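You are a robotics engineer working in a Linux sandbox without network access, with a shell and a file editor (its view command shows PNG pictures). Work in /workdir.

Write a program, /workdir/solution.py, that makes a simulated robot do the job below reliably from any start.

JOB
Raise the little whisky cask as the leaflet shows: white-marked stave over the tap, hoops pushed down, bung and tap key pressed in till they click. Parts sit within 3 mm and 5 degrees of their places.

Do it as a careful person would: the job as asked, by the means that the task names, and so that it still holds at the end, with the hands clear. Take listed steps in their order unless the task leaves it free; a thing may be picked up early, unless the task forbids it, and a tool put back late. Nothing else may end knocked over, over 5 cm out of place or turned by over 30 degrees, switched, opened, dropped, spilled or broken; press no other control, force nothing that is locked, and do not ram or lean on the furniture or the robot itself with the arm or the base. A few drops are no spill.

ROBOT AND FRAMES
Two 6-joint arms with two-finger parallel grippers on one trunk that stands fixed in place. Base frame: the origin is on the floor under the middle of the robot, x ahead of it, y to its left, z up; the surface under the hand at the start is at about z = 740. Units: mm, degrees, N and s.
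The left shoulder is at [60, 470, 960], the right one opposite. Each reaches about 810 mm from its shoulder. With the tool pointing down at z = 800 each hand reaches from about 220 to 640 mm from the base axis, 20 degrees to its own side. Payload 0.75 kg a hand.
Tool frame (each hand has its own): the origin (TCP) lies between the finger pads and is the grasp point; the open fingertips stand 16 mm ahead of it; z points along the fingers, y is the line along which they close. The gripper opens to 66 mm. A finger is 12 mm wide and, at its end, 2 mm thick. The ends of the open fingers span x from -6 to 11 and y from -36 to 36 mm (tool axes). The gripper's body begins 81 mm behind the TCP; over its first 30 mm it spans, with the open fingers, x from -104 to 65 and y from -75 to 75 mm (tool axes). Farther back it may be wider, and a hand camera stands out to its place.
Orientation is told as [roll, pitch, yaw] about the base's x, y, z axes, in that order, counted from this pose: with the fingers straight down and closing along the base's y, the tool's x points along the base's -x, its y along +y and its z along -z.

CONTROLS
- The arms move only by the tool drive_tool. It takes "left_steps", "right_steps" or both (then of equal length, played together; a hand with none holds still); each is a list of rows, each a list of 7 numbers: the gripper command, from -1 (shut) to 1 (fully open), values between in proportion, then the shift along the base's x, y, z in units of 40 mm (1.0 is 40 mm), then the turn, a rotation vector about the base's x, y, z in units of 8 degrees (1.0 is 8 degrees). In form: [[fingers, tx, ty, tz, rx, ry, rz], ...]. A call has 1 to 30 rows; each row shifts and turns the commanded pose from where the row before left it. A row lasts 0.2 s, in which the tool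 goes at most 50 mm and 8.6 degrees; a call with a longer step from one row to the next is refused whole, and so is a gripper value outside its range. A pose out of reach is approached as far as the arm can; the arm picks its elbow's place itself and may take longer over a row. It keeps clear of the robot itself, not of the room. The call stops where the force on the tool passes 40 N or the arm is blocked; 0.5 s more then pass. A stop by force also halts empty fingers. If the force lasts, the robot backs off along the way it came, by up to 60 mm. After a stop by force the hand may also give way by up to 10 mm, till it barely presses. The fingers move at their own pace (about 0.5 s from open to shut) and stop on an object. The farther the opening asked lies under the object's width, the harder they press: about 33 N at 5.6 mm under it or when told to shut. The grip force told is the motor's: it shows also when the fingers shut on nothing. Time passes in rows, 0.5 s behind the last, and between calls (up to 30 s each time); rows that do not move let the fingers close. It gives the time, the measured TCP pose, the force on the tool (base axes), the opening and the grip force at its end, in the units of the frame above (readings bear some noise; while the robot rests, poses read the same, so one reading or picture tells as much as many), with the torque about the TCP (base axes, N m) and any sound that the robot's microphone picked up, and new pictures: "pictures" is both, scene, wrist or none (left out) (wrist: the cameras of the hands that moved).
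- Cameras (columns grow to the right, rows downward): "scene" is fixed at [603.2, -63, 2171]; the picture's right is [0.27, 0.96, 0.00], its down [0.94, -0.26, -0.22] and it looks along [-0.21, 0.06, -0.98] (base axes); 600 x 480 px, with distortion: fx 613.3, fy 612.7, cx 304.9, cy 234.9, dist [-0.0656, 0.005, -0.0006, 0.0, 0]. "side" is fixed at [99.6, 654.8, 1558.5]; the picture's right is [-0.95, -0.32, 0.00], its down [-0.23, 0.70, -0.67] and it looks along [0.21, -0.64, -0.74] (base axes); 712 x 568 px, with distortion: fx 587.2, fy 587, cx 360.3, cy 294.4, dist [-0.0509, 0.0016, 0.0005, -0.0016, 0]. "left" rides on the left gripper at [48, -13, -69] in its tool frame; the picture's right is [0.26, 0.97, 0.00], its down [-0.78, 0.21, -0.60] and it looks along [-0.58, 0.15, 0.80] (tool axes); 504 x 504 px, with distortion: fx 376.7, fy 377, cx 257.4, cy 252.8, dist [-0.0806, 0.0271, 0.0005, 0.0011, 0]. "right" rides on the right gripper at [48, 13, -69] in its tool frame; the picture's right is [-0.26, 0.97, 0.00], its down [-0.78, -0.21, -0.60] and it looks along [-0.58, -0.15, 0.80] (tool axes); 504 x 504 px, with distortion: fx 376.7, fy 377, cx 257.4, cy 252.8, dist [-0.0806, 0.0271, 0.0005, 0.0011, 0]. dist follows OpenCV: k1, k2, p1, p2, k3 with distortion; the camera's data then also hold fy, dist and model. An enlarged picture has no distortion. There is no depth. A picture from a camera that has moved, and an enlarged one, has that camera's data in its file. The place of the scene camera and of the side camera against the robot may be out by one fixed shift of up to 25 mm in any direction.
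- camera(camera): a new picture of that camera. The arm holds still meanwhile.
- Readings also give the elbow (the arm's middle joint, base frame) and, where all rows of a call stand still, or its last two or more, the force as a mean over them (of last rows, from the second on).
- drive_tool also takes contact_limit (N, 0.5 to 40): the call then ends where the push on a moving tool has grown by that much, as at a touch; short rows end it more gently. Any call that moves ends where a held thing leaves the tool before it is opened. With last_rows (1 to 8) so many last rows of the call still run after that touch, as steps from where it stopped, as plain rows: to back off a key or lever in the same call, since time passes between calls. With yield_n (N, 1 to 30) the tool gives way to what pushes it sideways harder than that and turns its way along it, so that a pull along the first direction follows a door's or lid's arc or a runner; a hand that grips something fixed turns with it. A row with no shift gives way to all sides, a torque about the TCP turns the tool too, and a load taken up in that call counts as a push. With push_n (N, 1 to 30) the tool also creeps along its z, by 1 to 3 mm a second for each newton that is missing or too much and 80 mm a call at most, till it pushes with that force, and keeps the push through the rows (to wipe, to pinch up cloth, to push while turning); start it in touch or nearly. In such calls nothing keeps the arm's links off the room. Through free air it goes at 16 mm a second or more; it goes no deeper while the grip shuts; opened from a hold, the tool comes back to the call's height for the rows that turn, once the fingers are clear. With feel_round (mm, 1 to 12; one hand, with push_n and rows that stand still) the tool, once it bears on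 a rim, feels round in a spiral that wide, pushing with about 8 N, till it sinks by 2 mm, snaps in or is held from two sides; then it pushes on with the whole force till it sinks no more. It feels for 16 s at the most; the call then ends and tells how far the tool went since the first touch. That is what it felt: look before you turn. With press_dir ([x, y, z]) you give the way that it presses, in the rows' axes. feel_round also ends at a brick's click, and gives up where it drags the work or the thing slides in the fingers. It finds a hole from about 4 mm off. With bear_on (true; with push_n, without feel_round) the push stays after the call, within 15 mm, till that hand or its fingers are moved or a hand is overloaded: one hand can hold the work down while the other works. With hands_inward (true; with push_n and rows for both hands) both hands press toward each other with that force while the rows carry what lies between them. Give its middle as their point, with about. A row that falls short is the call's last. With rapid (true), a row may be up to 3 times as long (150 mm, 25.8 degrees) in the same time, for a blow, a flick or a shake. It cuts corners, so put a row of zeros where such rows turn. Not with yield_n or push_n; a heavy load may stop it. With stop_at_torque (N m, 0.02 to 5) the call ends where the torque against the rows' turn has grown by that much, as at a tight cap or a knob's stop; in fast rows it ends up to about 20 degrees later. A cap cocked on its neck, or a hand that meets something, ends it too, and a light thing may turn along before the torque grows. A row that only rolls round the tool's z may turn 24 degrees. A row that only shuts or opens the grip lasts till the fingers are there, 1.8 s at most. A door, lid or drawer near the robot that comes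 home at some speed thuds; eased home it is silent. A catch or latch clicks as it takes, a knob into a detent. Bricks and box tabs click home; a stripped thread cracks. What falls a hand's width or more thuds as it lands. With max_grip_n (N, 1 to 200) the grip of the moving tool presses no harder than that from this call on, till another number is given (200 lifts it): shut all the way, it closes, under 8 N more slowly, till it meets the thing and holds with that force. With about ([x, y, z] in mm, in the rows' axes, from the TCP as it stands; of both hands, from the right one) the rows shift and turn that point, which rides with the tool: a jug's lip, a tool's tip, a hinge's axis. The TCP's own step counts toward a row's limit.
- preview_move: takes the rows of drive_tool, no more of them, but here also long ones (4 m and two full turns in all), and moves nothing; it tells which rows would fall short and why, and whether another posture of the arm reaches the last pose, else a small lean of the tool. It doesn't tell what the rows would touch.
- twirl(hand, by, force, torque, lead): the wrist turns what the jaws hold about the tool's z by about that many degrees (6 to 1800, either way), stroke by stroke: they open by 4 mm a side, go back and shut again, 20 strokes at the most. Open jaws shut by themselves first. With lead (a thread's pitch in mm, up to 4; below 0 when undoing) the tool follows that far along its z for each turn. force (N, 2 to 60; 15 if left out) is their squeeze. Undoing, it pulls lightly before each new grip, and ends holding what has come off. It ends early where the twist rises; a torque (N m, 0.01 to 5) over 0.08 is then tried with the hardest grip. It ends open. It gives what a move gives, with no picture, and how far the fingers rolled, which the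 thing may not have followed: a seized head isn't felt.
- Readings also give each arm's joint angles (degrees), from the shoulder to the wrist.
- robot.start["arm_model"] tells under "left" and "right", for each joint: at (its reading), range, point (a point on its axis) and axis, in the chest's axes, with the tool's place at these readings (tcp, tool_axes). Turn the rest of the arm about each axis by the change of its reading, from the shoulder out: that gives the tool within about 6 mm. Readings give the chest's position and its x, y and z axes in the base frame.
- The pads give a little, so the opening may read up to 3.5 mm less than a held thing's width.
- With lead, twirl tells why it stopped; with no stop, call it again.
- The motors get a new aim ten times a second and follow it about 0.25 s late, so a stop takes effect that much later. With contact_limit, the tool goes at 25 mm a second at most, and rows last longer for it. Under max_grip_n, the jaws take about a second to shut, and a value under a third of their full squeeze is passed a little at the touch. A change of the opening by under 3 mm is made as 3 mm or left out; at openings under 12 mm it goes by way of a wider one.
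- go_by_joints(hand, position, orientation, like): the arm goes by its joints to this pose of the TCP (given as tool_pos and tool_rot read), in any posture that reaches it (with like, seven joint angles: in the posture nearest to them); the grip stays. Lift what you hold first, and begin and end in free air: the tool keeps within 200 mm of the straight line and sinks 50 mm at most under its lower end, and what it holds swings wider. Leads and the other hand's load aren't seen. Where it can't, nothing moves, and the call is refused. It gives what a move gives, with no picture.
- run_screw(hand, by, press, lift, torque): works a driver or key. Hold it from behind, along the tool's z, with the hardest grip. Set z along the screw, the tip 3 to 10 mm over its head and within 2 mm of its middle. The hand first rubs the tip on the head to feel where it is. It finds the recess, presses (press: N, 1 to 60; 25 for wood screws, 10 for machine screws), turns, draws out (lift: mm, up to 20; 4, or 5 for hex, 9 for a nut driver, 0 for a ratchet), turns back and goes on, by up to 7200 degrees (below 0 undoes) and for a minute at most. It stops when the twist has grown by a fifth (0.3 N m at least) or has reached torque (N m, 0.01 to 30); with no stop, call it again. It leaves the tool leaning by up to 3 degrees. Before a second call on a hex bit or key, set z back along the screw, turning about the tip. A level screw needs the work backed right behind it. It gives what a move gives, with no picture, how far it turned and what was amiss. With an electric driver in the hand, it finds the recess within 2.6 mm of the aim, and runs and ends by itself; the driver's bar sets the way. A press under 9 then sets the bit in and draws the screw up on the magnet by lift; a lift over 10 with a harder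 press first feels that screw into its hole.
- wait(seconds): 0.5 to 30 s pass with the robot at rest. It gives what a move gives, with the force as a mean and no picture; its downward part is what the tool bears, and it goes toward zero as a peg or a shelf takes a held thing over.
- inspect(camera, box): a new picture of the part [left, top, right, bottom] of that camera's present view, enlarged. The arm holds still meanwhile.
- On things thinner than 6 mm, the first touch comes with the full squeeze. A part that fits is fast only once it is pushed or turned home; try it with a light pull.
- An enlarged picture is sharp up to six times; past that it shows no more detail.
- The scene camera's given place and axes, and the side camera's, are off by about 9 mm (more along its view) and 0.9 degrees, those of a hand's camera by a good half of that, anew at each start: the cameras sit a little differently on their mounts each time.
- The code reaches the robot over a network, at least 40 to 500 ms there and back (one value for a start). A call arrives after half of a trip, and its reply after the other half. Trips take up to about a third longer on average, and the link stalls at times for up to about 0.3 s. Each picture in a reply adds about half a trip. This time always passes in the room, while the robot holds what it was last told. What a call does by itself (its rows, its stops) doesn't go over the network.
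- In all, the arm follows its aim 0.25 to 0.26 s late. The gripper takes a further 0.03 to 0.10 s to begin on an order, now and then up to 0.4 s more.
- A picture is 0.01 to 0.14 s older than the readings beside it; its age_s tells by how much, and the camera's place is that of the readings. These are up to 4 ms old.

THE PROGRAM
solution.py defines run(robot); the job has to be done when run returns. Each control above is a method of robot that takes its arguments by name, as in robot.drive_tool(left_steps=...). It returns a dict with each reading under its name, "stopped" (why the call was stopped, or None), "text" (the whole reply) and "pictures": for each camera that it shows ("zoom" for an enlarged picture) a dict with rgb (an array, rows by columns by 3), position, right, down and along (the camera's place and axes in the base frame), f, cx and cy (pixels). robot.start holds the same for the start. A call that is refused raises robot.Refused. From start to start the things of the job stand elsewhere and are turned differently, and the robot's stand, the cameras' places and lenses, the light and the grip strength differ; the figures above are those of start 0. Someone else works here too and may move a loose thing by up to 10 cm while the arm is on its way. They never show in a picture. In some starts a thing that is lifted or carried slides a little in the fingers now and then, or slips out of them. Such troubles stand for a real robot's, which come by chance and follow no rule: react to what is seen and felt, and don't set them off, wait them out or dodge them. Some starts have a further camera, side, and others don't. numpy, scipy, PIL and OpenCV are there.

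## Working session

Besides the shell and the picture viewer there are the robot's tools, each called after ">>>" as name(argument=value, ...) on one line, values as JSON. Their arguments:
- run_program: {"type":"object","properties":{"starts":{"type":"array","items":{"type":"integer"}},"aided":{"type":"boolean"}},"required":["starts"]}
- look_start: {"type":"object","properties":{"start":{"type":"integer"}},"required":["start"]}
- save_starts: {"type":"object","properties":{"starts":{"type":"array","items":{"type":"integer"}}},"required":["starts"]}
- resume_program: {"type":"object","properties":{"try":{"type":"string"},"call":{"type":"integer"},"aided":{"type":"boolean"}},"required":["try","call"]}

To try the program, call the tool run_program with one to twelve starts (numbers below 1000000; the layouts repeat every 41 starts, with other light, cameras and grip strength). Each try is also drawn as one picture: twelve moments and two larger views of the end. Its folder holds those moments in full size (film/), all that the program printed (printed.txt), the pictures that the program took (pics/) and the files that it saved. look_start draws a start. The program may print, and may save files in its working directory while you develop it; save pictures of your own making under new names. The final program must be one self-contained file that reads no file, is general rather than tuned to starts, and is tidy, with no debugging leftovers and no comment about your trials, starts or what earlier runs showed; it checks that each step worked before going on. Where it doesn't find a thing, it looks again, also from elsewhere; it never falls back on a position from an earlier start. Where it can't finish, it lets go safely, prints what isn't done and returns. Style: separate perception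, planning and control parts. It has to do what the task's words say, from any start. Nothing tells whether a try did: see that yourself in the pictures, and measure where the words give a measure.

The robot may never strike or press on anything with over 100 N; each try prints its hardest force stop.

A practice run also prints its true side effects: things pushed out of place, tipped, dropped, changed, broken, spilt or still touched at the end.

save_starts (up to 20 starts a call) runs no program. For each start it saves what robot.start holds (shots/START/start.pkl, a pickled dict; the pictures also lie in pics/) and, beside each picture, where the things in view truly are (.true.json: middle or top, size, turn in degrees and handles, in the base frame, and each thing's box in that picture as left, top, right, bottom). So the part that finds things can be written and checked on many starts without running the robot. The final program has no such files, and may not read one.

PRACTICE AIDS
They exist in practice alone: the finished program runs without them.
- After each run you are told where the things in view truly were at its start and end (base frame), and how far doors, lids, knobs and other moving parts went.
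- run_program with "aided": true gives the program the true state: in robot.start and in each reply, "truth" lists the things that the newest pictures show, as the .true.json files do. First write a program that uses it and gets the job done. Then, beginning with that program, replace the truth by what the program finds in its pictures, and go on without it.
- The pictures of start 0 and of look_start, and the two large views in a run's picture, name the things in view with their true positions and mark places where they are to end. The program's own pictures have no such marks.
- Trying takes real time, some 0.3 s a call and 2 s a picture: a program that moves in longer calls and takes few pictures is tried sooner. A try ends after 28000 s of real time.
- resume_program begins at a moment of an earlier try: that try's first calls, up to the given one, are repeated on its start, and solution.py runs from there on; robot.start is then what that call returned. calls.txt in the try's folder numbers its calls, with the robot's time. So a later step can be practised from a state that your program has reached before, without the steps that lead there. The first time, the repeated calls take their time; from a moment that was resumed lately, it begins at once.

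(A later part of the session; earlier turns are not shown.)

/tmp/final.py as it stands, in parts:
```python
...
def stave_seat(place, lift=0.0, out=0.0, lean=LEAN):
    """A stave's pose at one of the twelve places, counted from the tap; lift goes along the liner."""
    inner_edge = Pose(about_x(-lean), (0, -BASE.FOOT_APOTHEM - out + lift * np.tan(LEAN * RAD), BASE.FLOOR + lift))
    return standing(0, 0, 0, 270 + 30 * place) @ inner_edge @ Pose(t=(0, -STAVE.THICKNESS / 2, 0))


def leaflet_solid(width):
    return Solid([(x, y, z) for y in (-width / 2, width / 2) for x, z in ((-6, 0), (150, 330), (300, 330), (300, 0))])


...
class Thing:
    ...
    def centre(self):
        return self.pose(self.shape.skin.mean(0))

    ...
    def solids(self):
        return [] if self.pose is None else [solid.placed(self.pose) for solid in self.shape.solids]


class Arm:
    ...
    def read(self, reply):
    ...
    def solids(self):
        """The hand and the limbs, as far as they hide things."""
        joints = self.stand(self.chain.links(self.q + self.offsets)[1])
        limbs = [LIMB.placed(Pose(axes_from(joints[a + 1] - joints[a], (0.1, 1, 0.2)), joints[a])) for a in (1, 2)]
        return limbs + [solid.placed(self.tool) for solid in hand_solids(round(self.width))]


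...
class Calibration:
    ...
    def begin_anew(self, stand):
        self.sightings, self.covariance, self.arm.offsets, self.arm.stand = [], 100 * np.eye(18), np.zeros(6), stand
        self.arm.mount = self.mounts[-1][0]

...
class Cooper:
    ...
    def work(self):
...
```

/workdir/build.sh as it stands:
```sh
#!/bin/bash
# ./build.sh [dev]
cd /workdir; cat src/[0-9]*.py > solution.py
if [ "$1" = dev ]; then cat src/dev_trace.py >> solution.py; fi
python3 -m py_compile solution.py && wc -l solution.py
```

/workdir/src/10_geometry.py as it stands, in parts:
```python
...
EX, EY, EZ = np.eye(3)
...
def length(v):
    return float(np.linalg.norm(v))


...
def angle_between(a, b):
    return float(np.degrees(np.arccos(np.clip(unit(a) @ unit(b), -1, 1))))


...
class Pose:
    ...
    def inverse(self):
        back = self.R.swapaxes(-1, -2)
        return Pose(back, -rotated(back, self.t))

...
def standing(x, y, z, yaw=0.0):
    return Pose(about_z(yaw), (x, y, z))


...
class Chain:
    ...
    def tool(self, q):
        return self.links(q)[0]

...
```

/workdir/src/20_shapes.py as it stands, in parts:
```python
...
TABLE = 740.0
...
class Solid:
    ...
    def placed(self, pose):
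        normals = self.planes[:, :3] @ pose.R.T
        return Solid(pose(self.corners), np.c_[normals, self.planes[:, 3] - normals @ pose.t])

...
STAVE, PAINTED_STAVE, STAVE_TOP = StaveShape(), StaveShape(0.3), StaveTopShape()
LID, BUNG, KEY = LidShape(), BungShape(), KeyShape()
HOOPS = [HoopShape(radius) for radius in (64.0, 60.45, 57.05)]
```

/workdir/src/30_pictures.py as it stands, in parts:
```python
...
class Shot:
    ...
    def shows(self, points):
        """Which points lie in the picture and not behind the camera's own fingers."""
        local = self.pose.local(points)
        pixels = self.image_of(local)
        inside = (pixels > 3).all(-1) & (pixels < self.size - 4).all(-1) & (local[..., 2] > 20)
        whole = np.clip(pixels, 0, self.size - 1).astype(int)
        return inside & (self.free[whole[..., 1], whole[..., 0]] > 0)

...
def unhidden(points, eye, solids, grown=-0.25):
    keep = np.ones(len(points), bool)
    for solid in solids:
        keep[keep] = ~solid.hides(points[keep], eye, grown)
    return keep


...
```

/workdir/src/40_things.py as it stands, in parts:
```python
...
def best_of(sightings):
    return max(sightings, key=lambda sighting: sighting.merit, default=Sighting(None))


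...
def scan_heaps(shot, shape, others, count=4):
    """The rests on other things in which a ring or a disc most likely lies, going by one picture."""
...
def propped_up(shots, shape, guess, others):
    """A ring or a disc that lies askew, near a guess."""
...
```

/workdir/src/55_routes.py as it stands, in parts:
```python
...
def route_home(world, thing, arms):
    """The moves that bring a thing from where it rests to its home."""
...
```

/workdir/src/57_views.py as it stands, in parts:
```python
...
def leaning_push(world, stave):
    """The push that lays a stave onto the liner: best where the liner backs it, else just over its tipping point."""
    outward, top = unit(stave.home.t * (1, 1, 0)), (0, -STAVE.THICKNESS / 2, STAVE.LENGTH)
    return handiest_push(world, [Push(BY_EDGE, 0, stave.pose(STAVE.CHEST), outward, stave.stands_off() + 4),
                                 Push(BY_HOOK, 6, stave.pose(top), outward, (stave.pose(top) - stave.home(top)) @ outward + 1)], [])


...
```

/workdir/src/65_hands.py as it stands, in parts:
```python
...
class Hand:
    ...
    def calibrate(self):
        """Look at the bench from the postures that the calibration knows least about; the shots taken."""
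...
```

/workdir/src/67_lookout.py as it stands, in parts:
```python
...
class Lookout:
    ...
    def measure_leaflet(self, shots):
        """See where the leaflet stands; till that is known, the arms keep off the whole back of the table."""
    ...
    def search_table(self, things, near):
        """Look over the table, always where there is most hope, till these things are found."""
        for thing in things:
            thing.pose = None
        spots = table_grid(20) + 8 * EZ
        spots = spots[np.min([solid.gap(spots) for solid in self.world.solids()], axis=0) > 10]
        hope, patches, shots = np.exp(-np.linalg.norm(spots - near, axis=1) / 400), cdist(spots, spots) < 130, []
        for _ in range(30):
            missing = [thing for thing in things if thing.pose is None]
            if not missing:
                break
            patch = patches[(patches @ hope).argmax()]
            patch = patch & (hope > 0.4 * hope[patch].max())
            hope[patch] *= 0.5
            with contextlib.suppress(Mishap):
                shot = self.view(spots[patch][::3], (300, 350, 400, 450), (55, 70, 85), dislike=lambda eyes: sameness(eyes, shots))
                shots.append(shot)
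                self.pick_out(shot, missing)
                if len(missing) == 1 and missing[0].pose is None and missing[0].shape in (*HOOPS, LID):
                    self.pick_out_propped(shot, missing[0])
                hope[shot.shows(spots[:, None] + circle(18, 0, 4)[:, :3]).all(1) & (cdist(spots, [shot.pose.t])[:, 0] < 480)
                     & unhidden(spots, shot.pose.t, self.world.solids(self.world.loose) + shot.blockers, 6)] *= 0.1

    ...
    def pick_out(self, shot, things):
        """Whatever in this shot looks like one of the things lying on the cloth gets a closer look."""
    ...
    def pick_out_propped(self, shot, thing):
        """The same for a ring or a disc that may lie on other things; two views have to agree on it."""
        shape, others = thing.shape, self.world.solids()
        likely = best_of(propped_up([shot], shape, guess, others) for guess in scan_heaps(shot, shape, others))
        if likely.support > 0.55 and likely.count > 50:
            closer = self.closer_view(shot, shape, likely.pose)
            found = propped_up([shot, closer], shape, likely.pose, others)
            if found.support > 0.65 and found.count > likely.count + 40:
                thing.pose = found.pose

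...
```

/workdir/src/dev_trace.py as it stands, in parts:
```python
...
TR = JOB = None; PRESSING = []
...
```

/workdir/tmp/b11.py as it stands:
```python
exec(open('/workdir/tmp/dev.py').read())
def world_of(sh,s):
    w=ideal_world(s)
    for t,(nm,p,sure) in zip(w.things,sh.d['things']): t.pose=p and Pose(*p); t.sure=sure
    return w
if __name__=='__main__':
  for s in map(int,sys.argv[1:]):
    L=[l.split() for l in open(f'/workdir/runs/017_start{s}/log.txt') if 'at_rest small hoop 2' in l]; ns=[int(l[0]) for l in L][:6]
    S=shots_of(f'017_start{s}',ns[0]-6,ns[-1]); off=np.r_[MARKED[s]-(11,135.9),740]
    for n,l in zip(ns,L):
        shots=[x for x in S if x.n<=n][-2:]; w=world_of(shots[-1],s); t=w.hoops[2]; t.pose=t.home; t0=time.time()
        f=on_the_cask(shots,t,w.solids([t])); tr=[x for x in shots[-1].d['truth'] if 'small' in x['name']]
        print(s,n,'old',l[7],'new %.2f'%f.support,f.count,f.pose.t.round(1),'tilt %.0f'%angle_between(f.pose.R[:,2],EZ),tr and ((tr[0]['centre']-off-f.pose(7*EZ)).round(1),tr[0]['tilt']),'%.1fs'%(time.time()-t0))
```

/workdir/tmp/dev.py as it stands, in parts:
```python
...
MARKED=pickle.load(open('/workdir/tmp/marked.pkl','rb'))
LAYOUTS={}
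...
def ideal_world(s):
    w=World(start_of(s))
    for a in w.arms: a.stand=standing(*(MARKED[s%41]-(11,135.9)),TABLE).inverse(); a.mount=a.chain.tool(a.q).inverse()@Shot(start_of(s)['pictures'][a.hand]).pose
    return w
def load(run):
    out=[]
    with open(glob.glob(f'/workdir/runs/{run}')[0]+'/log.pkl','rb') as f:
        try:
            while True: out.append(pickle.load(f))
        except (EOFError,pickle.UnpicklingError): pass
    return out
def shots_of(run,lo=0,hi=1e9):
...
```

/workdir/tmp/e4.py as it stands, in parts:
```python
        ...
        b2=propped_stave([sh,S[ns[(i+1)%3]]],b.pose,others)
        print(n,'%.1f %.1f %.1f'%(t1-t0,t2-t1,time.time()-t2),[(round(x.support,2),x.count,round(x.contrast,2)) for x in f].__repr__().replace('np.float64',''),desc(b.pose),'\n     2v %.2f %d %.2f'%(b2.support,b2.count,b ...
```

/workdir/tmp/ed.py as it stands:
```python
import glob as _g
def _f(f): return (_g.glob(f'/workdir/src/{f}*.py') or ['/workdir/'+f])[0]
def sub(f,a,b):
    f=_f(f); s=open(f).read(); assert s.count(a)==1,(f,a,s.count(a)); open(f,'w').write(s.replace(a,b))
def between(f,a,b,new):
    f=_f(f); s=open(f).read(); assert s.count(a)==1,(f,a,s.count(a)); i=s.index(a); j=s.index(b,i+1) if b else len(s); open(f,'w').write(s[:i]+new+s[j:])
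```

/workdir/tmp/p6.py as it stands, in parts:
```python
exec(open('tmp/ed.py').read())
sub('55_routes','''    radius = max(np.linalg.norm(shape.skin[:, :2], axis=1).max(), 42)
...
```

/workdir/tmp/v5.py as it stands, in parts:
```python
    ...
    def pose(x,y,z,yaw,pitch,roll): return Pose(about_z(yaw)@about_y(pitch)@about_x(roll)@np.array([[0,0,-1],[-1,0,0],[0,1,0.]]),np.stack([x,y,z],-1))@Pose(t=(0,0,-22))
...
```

```bash
cd /workdir && cat > tmp/h5.py <<'E'
__name__='x'
exec(open('/workdir/tmp/b11.py').read())
_pr=propped_rests; C={}
def propped_rests(shape,others):
    k=(id(shape),len(others),round(sum(s.centre.sum() for s in others)/50))
    if k not in C: C[k]=_pr(shape,others)
    return C[k]
def trial(run,s,lo,hi,idx,quiet=False):
    S=[x for x in shots_of(run,lo,hi) if x.d['ok']]; hits=0
    for a in S:
        w=world_of(a,s); t=w.loose[idx]; on=t.pose; t.pose=None if on is None or on.t[2]<45 else on; others=w.solids()
        f=best_of(propped_up([a],t.shape,g,others) for g in scan_heaps(a,t.shape,others))
        if f.support>.55 and f.count>50:
            p=f.pose(t.shape.skin); b=max([b for b in S if length(b.pose.t-a.pose.t)>100],key=lambda b:(b.shows(p)&unhidden(p,b.pose.t,others)).mean()-length(b.pose.t-f.pose.t)/2000)
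            g=propped_up([a,b],t.shape,f.pose,others); tr=[x for x in a.d['truth'] or [] if t.name in x['name']]
            print(run,t.name,a.n,b.n,f'{f.support:.2f}/{f.count} two {g.support:.2f}/{g.count}',g.pose(7*EZ).round(1),round(angle_between(g.pose.R[:,2],EZ)),tr and ((tr[0]['centre']-np.r_[MARKED[s%41]-(11,135.9),740]).round(),tr[0]['tilt']),on and on.t.round(),flush=True)
    print(run,idx,len(S),'shots')
if sys.argv[1]=='a':
    trial('022_start34',34,627,700,2); trial('033_start71',71,24,50,2); trial('033_start72',72,24,50,3); trial('033_start74',74,24,50,0)
else:
    for r in (75,76,77,78):
        L=[int(l.split()[0]) for l in open(f'/workdir/runs/033_start{r}/log.txt') if 'before fitting the small' in l]
        for i in (1,2,3)[r%2::2]: trial(f'033_start{r}',r,L[0]-40,2000,i)
E
(timeout 500 python3 tmp/h5.py a > tmp/m1.out 2>&1 & timeout 500 python3 tmp/h5.py b > tmp/m2.out 2>&1; wait); cat tmp/m1.out tmp/m2.out | sed 's/array//' | cut -c1-150
```

```text
022_start34 small hoop 631 651 0.77/106 two 0.84/248 [152.4  93.   18.3] 11 (([152.,  94.,  18.]), 11) None
022_start34 small hoop 637 676 0.58/79 two 0.26/160 [-110.7  142.2   16. ] 7 (([152.,  94.,  18.]), 11) None
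022_start34 small hoop 639 663 0.61/51 two 0.38/141 [ 202.6 -151.5   21. ] 18 (([152.,  94.,  18.]), 11) None
022_start34 small hoop 649 670 0.88/138 two 0.90/286 [152.4  93.1  18.3] 11 (([152.,  94.,  18.]), 11) None
022_start34 small hoop 651 649 0.89/141 two 0.88/279 [152.5  93.   18.3] 11 (([152.,  94.,  18.]), 11) None
022_start34 small hoop 657 651 0.83/121 two 0.83/259 [152.3  93.   18.2] 11 (([152.,  94.,  18.]), 11) None
022_start34 small hoop 668 670 0.71/140 two 0.89/287 [152.4  93.1  18.3] 11 (([152.,  94.,  18.]), 11) None
022_start34 small hoop 670 649 0.92/142 two 0.90/286 [152.4  93.1  18.3] 11 (([152.,  94.,  18.]), 11) None
022_start34 small hoop 676 651 0.84/77 two 0.86/213 [152.3  93.   18.1] 11 (([152.,  94.,  18.]), 11) None
022_start34 small hoop 678 670 0.83/138 two 0.83/280 [152.4  93.1  18.2] 11 (([152.,  94.,  18.]), 11) None
022_start34 small hoop 682 670 0.69/108 two 0.87/251 [152.4  93.1  18.3] 11 (([152.,  94.,  18.]), 11) None
022_start34 small hoop 684 670 0.70/138 two 0.81/285 [152.4  93.1  18.3] 11 (([152.,  94.,  18.]), 11) None
022_start34 small hoop 688 651 0.62/161 two 0.38/338 [133.7 106.7  13.4] 12 (([152.,  94.,  18.]), 11) None
022_start34 small hoop 692 676 0.69/152 two 0.54/299 [-119.6  137.3   15.7] 2 (([152.,  94.,  18.]), 11) None
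022_start34 2 34 shots
033_start71 small hoop 36 34 0.64/98 two 0.36/267 [ -46.5 -164.7   20.3] 10 [] None
033_start71 2 10 shots
033_start72 3 9 shots
033_start74 0 11 shots
033_start75 small hoop 624 673 0.82/171 two 0.59/335 [ 46.  335.5  29.6] 24 [] [-112.  285.    0.]
033_start75 small hoop 635 673 0.74/144 two 0.62/330 [ 48.1 342.8  25. ] 23 [] [-112.  285.    0.]
033_start75 small hoop 777 673 0.59/68 two 0.45/177 [ 36.2 277.2  25. ] 6 [] [ -0.   0. 175.]
033_start75 small hoop 861 872 0.81/114 two 0.31/206 [-143.1   13.    37.4] 33 [] [ -0.   0. 175.]
033_start75 small hoop 870 609 0.65/71 two 0.31/201 [123.   94.9  22.3] 20 [] [ -0.   0. 175.]
033_start75 2 39 shots
033_start76 medium hoop 523 542 0.66/123 two 0.39/221 [-106.7  288.7   10. ] 8 [] [  0.  -0. 152.]
033_start76 1 34 shots
033_start76 lid 645 661 0.78/104 two 0.90/239 [-92.2 144.3   6.9] 0 [] [-93. 144.   0.]
033_start76 lid 659 727 0.81/106 two 0.49/206 [  -0.7 -319.3   20. ] 33 [] [-93. 144.   0.]
033_start76 3 34 shots
033_start77 small hoop 597 843 0.64/94 two 0.43/247 [ 44.5 348.8  32.6] 29 [] [-96. 306.   0.]
033_start77 small hoop 600 826 0.56/155 two 0.44/321 [  33.  -339.6   33.9] 17 [] [-96. 306.   0.]
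033_start77 small hoop 681 843 0.60/152 two 0.37/299 [-104.2  137.2   17.4] 2 [] [  0.   0. 200.]
033_start77 small hoop 893 620 0.75/52 two 0.22/256 [107.8 193.1  27.6] 18 [] [ -0.   0. 175.]
033_start77 2 45 shots
033_start78 medium hoop 523 691 0.59/71 two 0.22/227 [-87.6 289.2  16.8] 12 [] [  0.  -0. 139.]
033_start78 medium hoop 752 535 0.72/68 two 0.50/236 [ 76.6 176.   24.8] 21 [] [ -0.   0. 135.]
033_start78 1 36 shots
033_start78 lid 485 691 0.75/112 two 0.45/237 [ 30.6 357.5  24.5] 30 [] [-100.  146.    0.]
033_start78 lid 504 720 0.71/94 two 0.61/74 [ -10.8 -321.8   15.4] 33 [] [-100.  146.    0.]
033_start78 lid 521 720 0.63/70 two 0.58/119 [ -35.7 -329.8   27.1] 27 [] [-100.  146.    0.]
033_start78 3 36 shots
```

```bash
cd /workdir && python3 - <<'E'
exec(open('tmp/ed.py').read())
sub('67_','found.support > 0.65 and found.count','found.support > 0.7 and found.count')
sub('67_','''                self.pick_out(shot, missing)
                if len(missing) == 1 and missing[0].pose is None and missing[0].shape in (*HOOPS, LID):
                    self.pick_out_propped(shot, missing[0])
''','''                if len(missing) == 1 and missing[0].shape in (*HOOPS, LID):
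                    self.pick_out_propped(shot, missing[0])
                self.pick_out(shot, missing)
''')
E
cat > src/dev_extra.py <<'E'
def restore(start):
    n = 144 if TR.t > 1200 else 136
    TR.start = pickle.load(open(f'/workdir/shots/{n}/start.pkl', 'rb'))
    job = Cooper(TR); job.n = n
    for a in job.world.arms: a.read(start)
    return job
def dev_work(job):
    w = job.world; origin = {144: (450, -55), 136: (500, 94.5)}[job.n]
    for k, st in enumerate(w.staves): st.home = st.pose = stave_seat(k); st.sure = k != 4
    w.staves[0].looks = PAINTED_STAVE
    if job.n == 144:
        for h in w.hoops[:2]: h.pose = h.home
    for hand in job.hands.values(): hand.calibration.begin_anew(standing(*origin, TABLE).inverse())
    shots = []
    for hand in job.hands.values():
        for _ in range(3):
            with contextlib.suppress(Mishap): shots += hand.calibrate(); break
    for st in w.staves: st.sure = False
    job.lookout.measure_leaflet(shots)
    if job.n == 144:
        job.lookout.search_table([w.bung, w.key], w.arms[1].tool.t)
        w.lid.pose = standing(-90, 154, 0); w.hoops[2].pose = standing(-125, 296, 0); job.to_do = job.to_do[6:]
    else:
        job.lookout.search_table(w.loose, w.arms[0].tool.t); job.to_do = job.to_do[3:5]
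    job.work()
E
cat > tmp/h6.py <<'E'
exec(open('/workdir/tmp/dev.py').read())
for m,s in LAYOUTS.items():
    w=ideal_world(s); w.leaflet=leaflet_solid(455).placed(standing(215,0,0)); out=''
    for k in range(12):
        for j,st in enumerate(w.staves): st.home=st.pose=stave_seat(j)
        st=w.staves[k]; st.pose=stave_seat(k,0,.5,-10.3); p=leaning_push(w,st); out+=p.kind[0] if p else ('r' if route_home(w,st,w.arms) else '-')
    print(s,m,out,flush=True)
E
timeout 400 python3 tmp/h6.py | sed 's/np.float64//g'; ./build.sh dev; sed -n '779,782p' runs/034_start144/calls.txt
```

```text
0 (np.int64(361), np.int64(131)) eeeeeeeeeeee
1 (np.int64(361), np.int64(180)) eeeeeeeeeeee
2 (np.int64(411), np.int64(130)) eeeeeeeeeeee
3 (np.int64(411), np.int64(280)) eeeeeeeeeeee
4 (np.int64(361), np.int64(230)) eeeeeeeeeeee
5 (np.int64(411), np.int64(330)) eeeeeeeeeeee
6 (np.int64(411), np.int64(180)) eeeeeeeeeeee
7 (np.int64(461), np.int64(130)) eeeeeeheeeee
10 (np.int64(511), np.int64(231)) eeeeeeheeeee
11 (np.int64(411), np.int64(230)) eeeeeeeeeeee
14 (np.int64(461), np.int64(230)) eeeeeeeeeeee
15 (np.int64(461), np.int64(180)) eeeeeeheeeee
21 (np.int64(461), np.int64(81)) eeeeeeheeeee
32 (np.int64(361), np.int64(-20)) eeeeeeeeeeee
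2784 solution.py
779 1577.4 s drive_tool
780 1577.5 s camera
781 1581.6 s drive_tool
782 1581.7 s camera
```

>>> save_starts(starts=[136,144])

```text
shots/136: start.pkl, pics/000_scene.true.json, pics/000_right.true.json, pics/000_left.true.json, pics/000_side.true.json
shots/144: start.pkl, pics/000_scene.true.json, pics/000_right.true.json, pics/000_left.true.json, pics/000_side.true.json
```

```bash
cd /workdir && ls src && cat src/dev_extra.py && cat build.sh && wc -l src/*.py solution.py
```

```text
10_geometry.py
20_shapes.py
25_world.py
30_pictures.py
35_calibration.py
40_things.py
50_paths.py
55_routes.py
57_views.py
60_servo.py
65_hands.py
67_lookout.py
70_job.py
dev_extra.py
dev_trace.py
def restore(start):
    n = 144 if TR.t > 1200 else 136
    TR.start = pickle.load(open(f'/workdir/shots/{n}/start.pkl', 'rb'))
    job = Cooper(TR); job.n = n
    for a in job.world.arms: a.read(start)
    return job
def dev_work(job):
    w = job.world; origin = {144: (450, -55), 136: (500, 94.5)}[job.n]
    for k, st in enumerate(w.staves): st.home = st.pose = stave_seat(k); st.sure = k != 4
    w.staves[0].looks = PAINTED_STAVE
    if job.n == 144:
        for h in w.hoops[:2]: h.pose = h.home
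    for hand in job.hands.values(): hand.calibration.begin_anew(standing(*origin, TABLE).inverse())
    shots = []
    for hand in job.hands.values():
        for _ in range(3):
            with contextlib.suppress(Mishap): shots += hand.calibrate(); break
    for st in w.staves: st.sure = False
    job.lookout.measure_leaflet(shots)
    if job.n == 144:
        job.lookout.search_table([w.bung, w.key], w.arms[1].tool.t)
        w.lid.pose = standing(-90, 154, 0); w.hoops[2].pose = standing(-125, 296, 0); job.to_do = job.to_do[6:]
    else:
        job.lookout.search_table(w.loose, w.arms[0].tool.t); job.to_do = job.to_do[3:5]
    job.work()
#!/bin/bash
# ./build.sh [dev]
cd /workdir; cat src/[0-9]*.py > solution.py
if [ "$1" = dev ]; then cat src/dev_trace.py >> solution.py; fi
python3 -m py_compile solution.py && wc -l solution.py
   210 src/10_geometry.py
   309 src/20_shapes.py
   190 src/25_world.py
   312 src/30_pictures.py
   115 src/35_calibration.py
   262 src/40_things.py
    98 src/50_paths.py
   292 src/55_routes.py
   112 src/57_views.py
   151 src/60_servo.py
   251 src/65_hands.py
   169 src/67_lookout.py
   190 src/70_job.py
    25 src/dev_extra.py
   123 src/dev_trace.py
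  2784 solution.py
  5593 total
```

```bash
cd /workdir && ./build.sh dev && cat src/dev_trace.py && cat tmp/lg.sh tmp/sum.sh
```

```text
2784 solution.py

# ---------------- dev only ----------------
import faulthandler, pickle, time, traceback, os, sys, glob
LIMIT = 5400
class Trace:
    def __init__(s, robot):
        s.robot, s.start, s.Refused, s.n, s.t = robot, robot.start, robot.Refused, 0, robot.start['time_s']
        s.f = open('log.pkl', 'wb'); s.txt = open('log.txt', 'w'); s.t0 = time.time(); s.truth = robot.start.get('truth'); s.last = robot.start
    def dump(s, kind, d):
        pickle.dump((kind, s.n, d), s.f); s.f.flush()
    def note(s, *a):
        print(f'{s.n:4d} {s.t:6.1f}', *a, file=s.txt, flush=True)
    def __getattr__(s, name):
        def f(**k):
            if time.time() - s.t0 > LIMIT - 60: raise SystemExit('dev time limit')
            r = getattr(s.robot, name)(**k); s.n += 1; s.t = r.get('time_s', s.t); s.last = r
            if r.get('pictures'): s.truth = r.get('truth')
            s.dump('call', dict(name=name, args=k, reply={a: b for a, b in r.items() if a not in ('pictures', 'truth', 'text')}))
            if r.get('stopped'): s.note('STOPPED', r['stopped'])
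            extra = [l for l in r['text'].split('\n') if not l.startswith(('left_', 'right_', 'time_s', 'chest', 'left joints', 'right joints', 'truth')) and 'pics/' not in l and l.strip() not in ('', 'taken')]
            if extra: s.note('TEXT', ' | '.join(extra)[:300])
            if PRESSING: h = PRESSING[0]; s.note('   pressing', r[h + '_tool_pos'], 'F', r[h + '_ft_force'], 'w', r[h + '_gripper_width'])
            return r
        return f
TR = JOB = None; PRESSING = []
def note(*a):
    if TR: TR.note(*a)
def P_(p): return None if p is None else (p.R.copy(), p.t.copy())
def wrap_(cls, name, before=None, after=None):
    old = getattr(cls, name) if cls else globals()[name]
    @functools.wraps(old)
    def new(self, *a, **k):
        if before: before(self, *a, **k)
        r = old(self, *a, **k)
        if after: after(self, r, *a, **k)
        return r
    setattr(cls, name, new) if cls else globals().update({name: new})
def r1(v): return np.round(v, 1).tolist()
def nm(t): return t.name + (str(JOB.world.staves.index(t)) + '>' + str(t.home and groove_place(t.home)) if t.shape is STAVE else '')
def sg(s): return f'sup {s.support:.2f} n {s.count} c {s.contrast:.2f}' + ('' if s.good else ' BAD')
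def where(t, p):
    if p is None: return None
    if t.home is not None and p.t[2] > 45: return 'home' + str(r1(Pose().step_to(max(alike(t.shape, t.home), key=lambda h: h.R[:, 0] @ p.R[:, 0]).inverse() @ p)))
    return str(r1(p.t)) + f' yaw {azimuth_of(p.R[:, 0]):.0f} tilt {angle_between(p.R[:, 2], EZ):.0f}'
def truth_of(t, p):
    if not TR.truth or p is None or getattr(JOB, 'off', None) is None: return ''
    h = {STAVE: 70, LID: 17}.get(t.shape, 7); c = p(h * EZ)
    ts = [x for x in TR.truth if t.name in x['name']]
    if not ts: return ''
    x = min(ts, key=lambda x: length(x['centre'] - JOB.off - c))
    return f"TRUE-seen {r1(x['centre'] - JOB.off - c)} tilt {x['tilt']}"
def _shot(self, shot, *a, **k):
    shot.n = TR.n; shot.told = shot.pose; shot.pic = self.servo.reply['pictures'][self.arm.hand]
def _sight(self, ok, shot, *a, **k):
    arm = self.arm
    note('  look', arm.hand, ok, 'miss', r1(length(shot.told((0, 0, 200)) - shot.pose((0, 0, 200)))), 'doubt', r1(self.calibration.doubt(arm.q)[0]))
    jpg = cv2.imencode('.jpg', shot.rgb[..., ::-1], [cv2.IMWRITE_JPEG_QUALITY, 94, cv2.IMWRITE_JPEG_SAMPLING_FACTOR, cv2.IMWRITE_JPEG_SAMPLING_FACTOR_444])[1]
    TR.dump('shot', dict(hand=arm.hand, pic=dict(shot.pic, rgb=None), jpg=jpg, pose=P_(shot.pose), told=P_(shot.told), tool=P_(arm.tool), q=arm.q, width=arm.width, ok=ok,
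        blockers=[(b.corners.astype('f4'), b.planes.astype('f4')) for b in shot.blockers], grips=[P_(a.grip) for a in self.world.arms],
        things=[(t.name, P_(t.pose), t.sure) for t in self.world.things], held=[a.held and self.world.things.index(a.held) for a in self.world.arms], truth=TR.truth))
wrap_(Hand, 'shoot', after=_shot); wrap_(Hand, 'sight', after=_sight)
def _line(self, r, tool, *a, **k): note('   line', self.arm.hand, 'err', r1(tool.step_to(self.arm.tool)[:3]), 'F', self.reply[self.arm.hand + '_ft_force'], 'w', self.arm.width)
def _settle(self, r, tool, *a, **k): note('   settle', 'err', r1(tool.step_to(self.arm.tool)))
def _travel(self, r, P, *a, **k): note('   travel', self.arm.hand, 'err', r1(self.arm.tool_at(P).step_to(self.arm.tool)[:3]), 'q', np.round(self.arm.q).astype(int).tolist())
wrap_(Servo, 'line', after=_line); wrap_(Servo, 'settle', after=_settle); wrap_(Hand, 'move', after=_travel)
wrap_(Servo, 'shut', after=lambda s, r: note('  shut', s.arm.width))
wrap_(Servo, 'press', before=lambda s, f, p, *a: (PRESSING.append(s.arm.hand), note(' PRESS', r1(f), 'at', r1(s.arm.tool(p)), 'r', r1(length(s.arm.tool(p)[:2])), *map(r1, a))),
      after=lambda s, r, f, p, *a: (PRESSING.clear(), note(' pressed to', r1(s.arm.tool(p)), 'r', r1(length(s.arm.tool(p)[:2])), 'click', s.world.clicked)))
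wrap_(Hand, 'take', before=lambda s, t, g: note('TAKE', s.arm.hand, nm(t), 'grip', [x is g for x in grips_for(t.shape)].index(True), 'slant', round(angle_between((t.pose @ g.pose).R[:, 2], -EZ)), where(t, t.pose)))
wrap_(Hand, 'lower', after=lambda s, r, st, *a: note(' lowered', r, r1(st.pose.step_to(s.arm.held.pose))))
for _n in ('push_in', 'push_down'):
    wrap_(Hand, _n, before=lambda s, p, n=_n: note(n.upper(), p.kind, s.arm.hand, 'az', round(azimuth_of(p.outward)), 'slant', round(angle_between(p.tool.R[:, 2], -EZ)), 'r', r1(length(p.point[:2])), 'z', r1(p.point[2]), 'depth', r1(p.depth)))
wrap_(None, 'at_rest', after=lambda shots, s, t, o: note(' at_rest', nm(t), len(shots), sg(s), where(t, s.pose), truth_of(t, s.pose)))
wrap_(None, 'in_the_fingers', after=lambda shots, s, arm, o: note(' in_fingers', len(shots), sg(s), r1(Pose().step_to(arm.held.pose.inverse() @ s.pose)), truth_of(arm.held, s.pose)))
def _picked(self, r, shot, things):
    for t in things:
        if t.pose is not None: note('FOUND', nm(t), where(t, t.pose), truth_of(t, t.pose))
wrap_(Lookout, 'pick_out', after=_picked)
wrap_(Lookout, 'search_table', before=lambda s, things, *a: note('SEARCH', [nm(t) for t in things]))
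wrap_(None, 'find_leaflet', after=lambda s, p: note('LEAFLET', p and r1(p.t)))
wrap_(Mishap, '__init__', before=lambda s, *a: note('MISHAP', *a))
class Pk(pickle.Pickler):
    def persistent_id(s, o):
        if isinstance(o, Trace): return 'TR'
        if isinstance(o, dict) and 'text' in o: return 'None'
        if isinstance(o, type) and globals().get(o.__name__) is o and o.__module__ == Pose.__module__: return o.__name__
        if isinstance(o, Shape):
            for k, v in globals().items():
                if v is o: return k
                if isinstance(v, (list, tuple)) and k.isupper():
                    for i, x in enumerate(v):
                        if x is o: return f'{k}[{i}]'
class Upk(pickle.Unpickler):
    def persistent_load(s, k): return eval(k)
def ck_name(r): return 'ck_' + '_'.join(f'{x:.0f}' for x in r['left_tool_pos'] + r['right_tool_pos']) + '.pkl'
def checkpoint(job, label):
    with open(ck_name(TR.last), 'wb') as f: Pk(f).dump(job)
    note('CHECKPOINT', label)
def restore(start):
    here = np.array(start['left_tool_pos'] + start['right_tool_pos'])
    best = min(glob.glob('/workdir/runs/*/ck_*_*.pkl'), key=lambda f: (round(length(np.array(os.path.basename(f)[3:-4].split('_'), float) - here) / 4), f))
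    note('RESTORED', best)
    return Upk(open(best, 'rb')).load()
class Steps(list):
    def __delitem__(s, k):
        list.__delitem__(s, k)
        if s:
            hand = next(iter(JOB.hands.values())); hand.servo.call('wait', seconds=0.5); checkpoint(JOB, 'before ' + s[0][0])
def dev_work(job): job.work()
if os.path.exists('/workdir/src/dev_extra.py'): exec(open('/workdir/src/dev_extra.py').read())
def run(robot):
    global TR, JOB
    faulthandler.dump_traceback_later(LIMIT, exit=True, file=open('hang.txt', 'w'))
    TR = Trace(robot)
    try:
        if TR.t > 1: JOB = restore(TR.start)
        else:
            JOB = Cooper(TR); JOB.to_do = Steps(JOB.to_do)
            JOB.off = next((np.r_[np.array(t['centre'][:2]) - (11, 135.9), 740] for t in TR.start.get('truth', ()) if 'marked' in t['name']), None)
        dev_work(JOB)
    except BaseException: note(traceback.format_exc()); print(traceback.format_exc()[-400:])
    print('calls', TR.n, 'sim', TR.t, 'real', round(time.time() - TR.t0))
    faulthandler.cancel_dump_traceback_later()
#!/bin/bash
# lg.sh RUN FROM TO [regex to drop]
grep -v "${4:-look\|travel\|   line\|settle\|pressing}" /workdir/runs/$1/log.txt | awk -v a=$2 -v b=$3 '$1>=a && $1<=b {$2=""; print}' | sed 's/TRUE-seen/T/; s/, /,/g; s/ c 1.00//' | cut -c1-150
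#!/bin/bash
# sum.sh RUNNO : last home readings, snaps, mishaps
for d in /workdir/runs/$1_start*; do echo -n "$(basename $d) snaps $(grep -c 'click True' $d/log.txt) low $(grep -c 'lowered False' $d/log.txt) mis $(grep -c MISHAP $d/log.txt) "; for t in "large hoop" "medium hoop" "small hoop" "lid" "bung" "tap key"; do grep "at_rest $t" $d/log.txt | tail -1 | sed 's/.*home\[[^,]*,[^,]*, \([^]]*\)\].*/[\1]/; s/, /,/g; s/,-\?0.0\]/]/' | cut -c1-40 | tr '\n' ' '; done; echo; done
```

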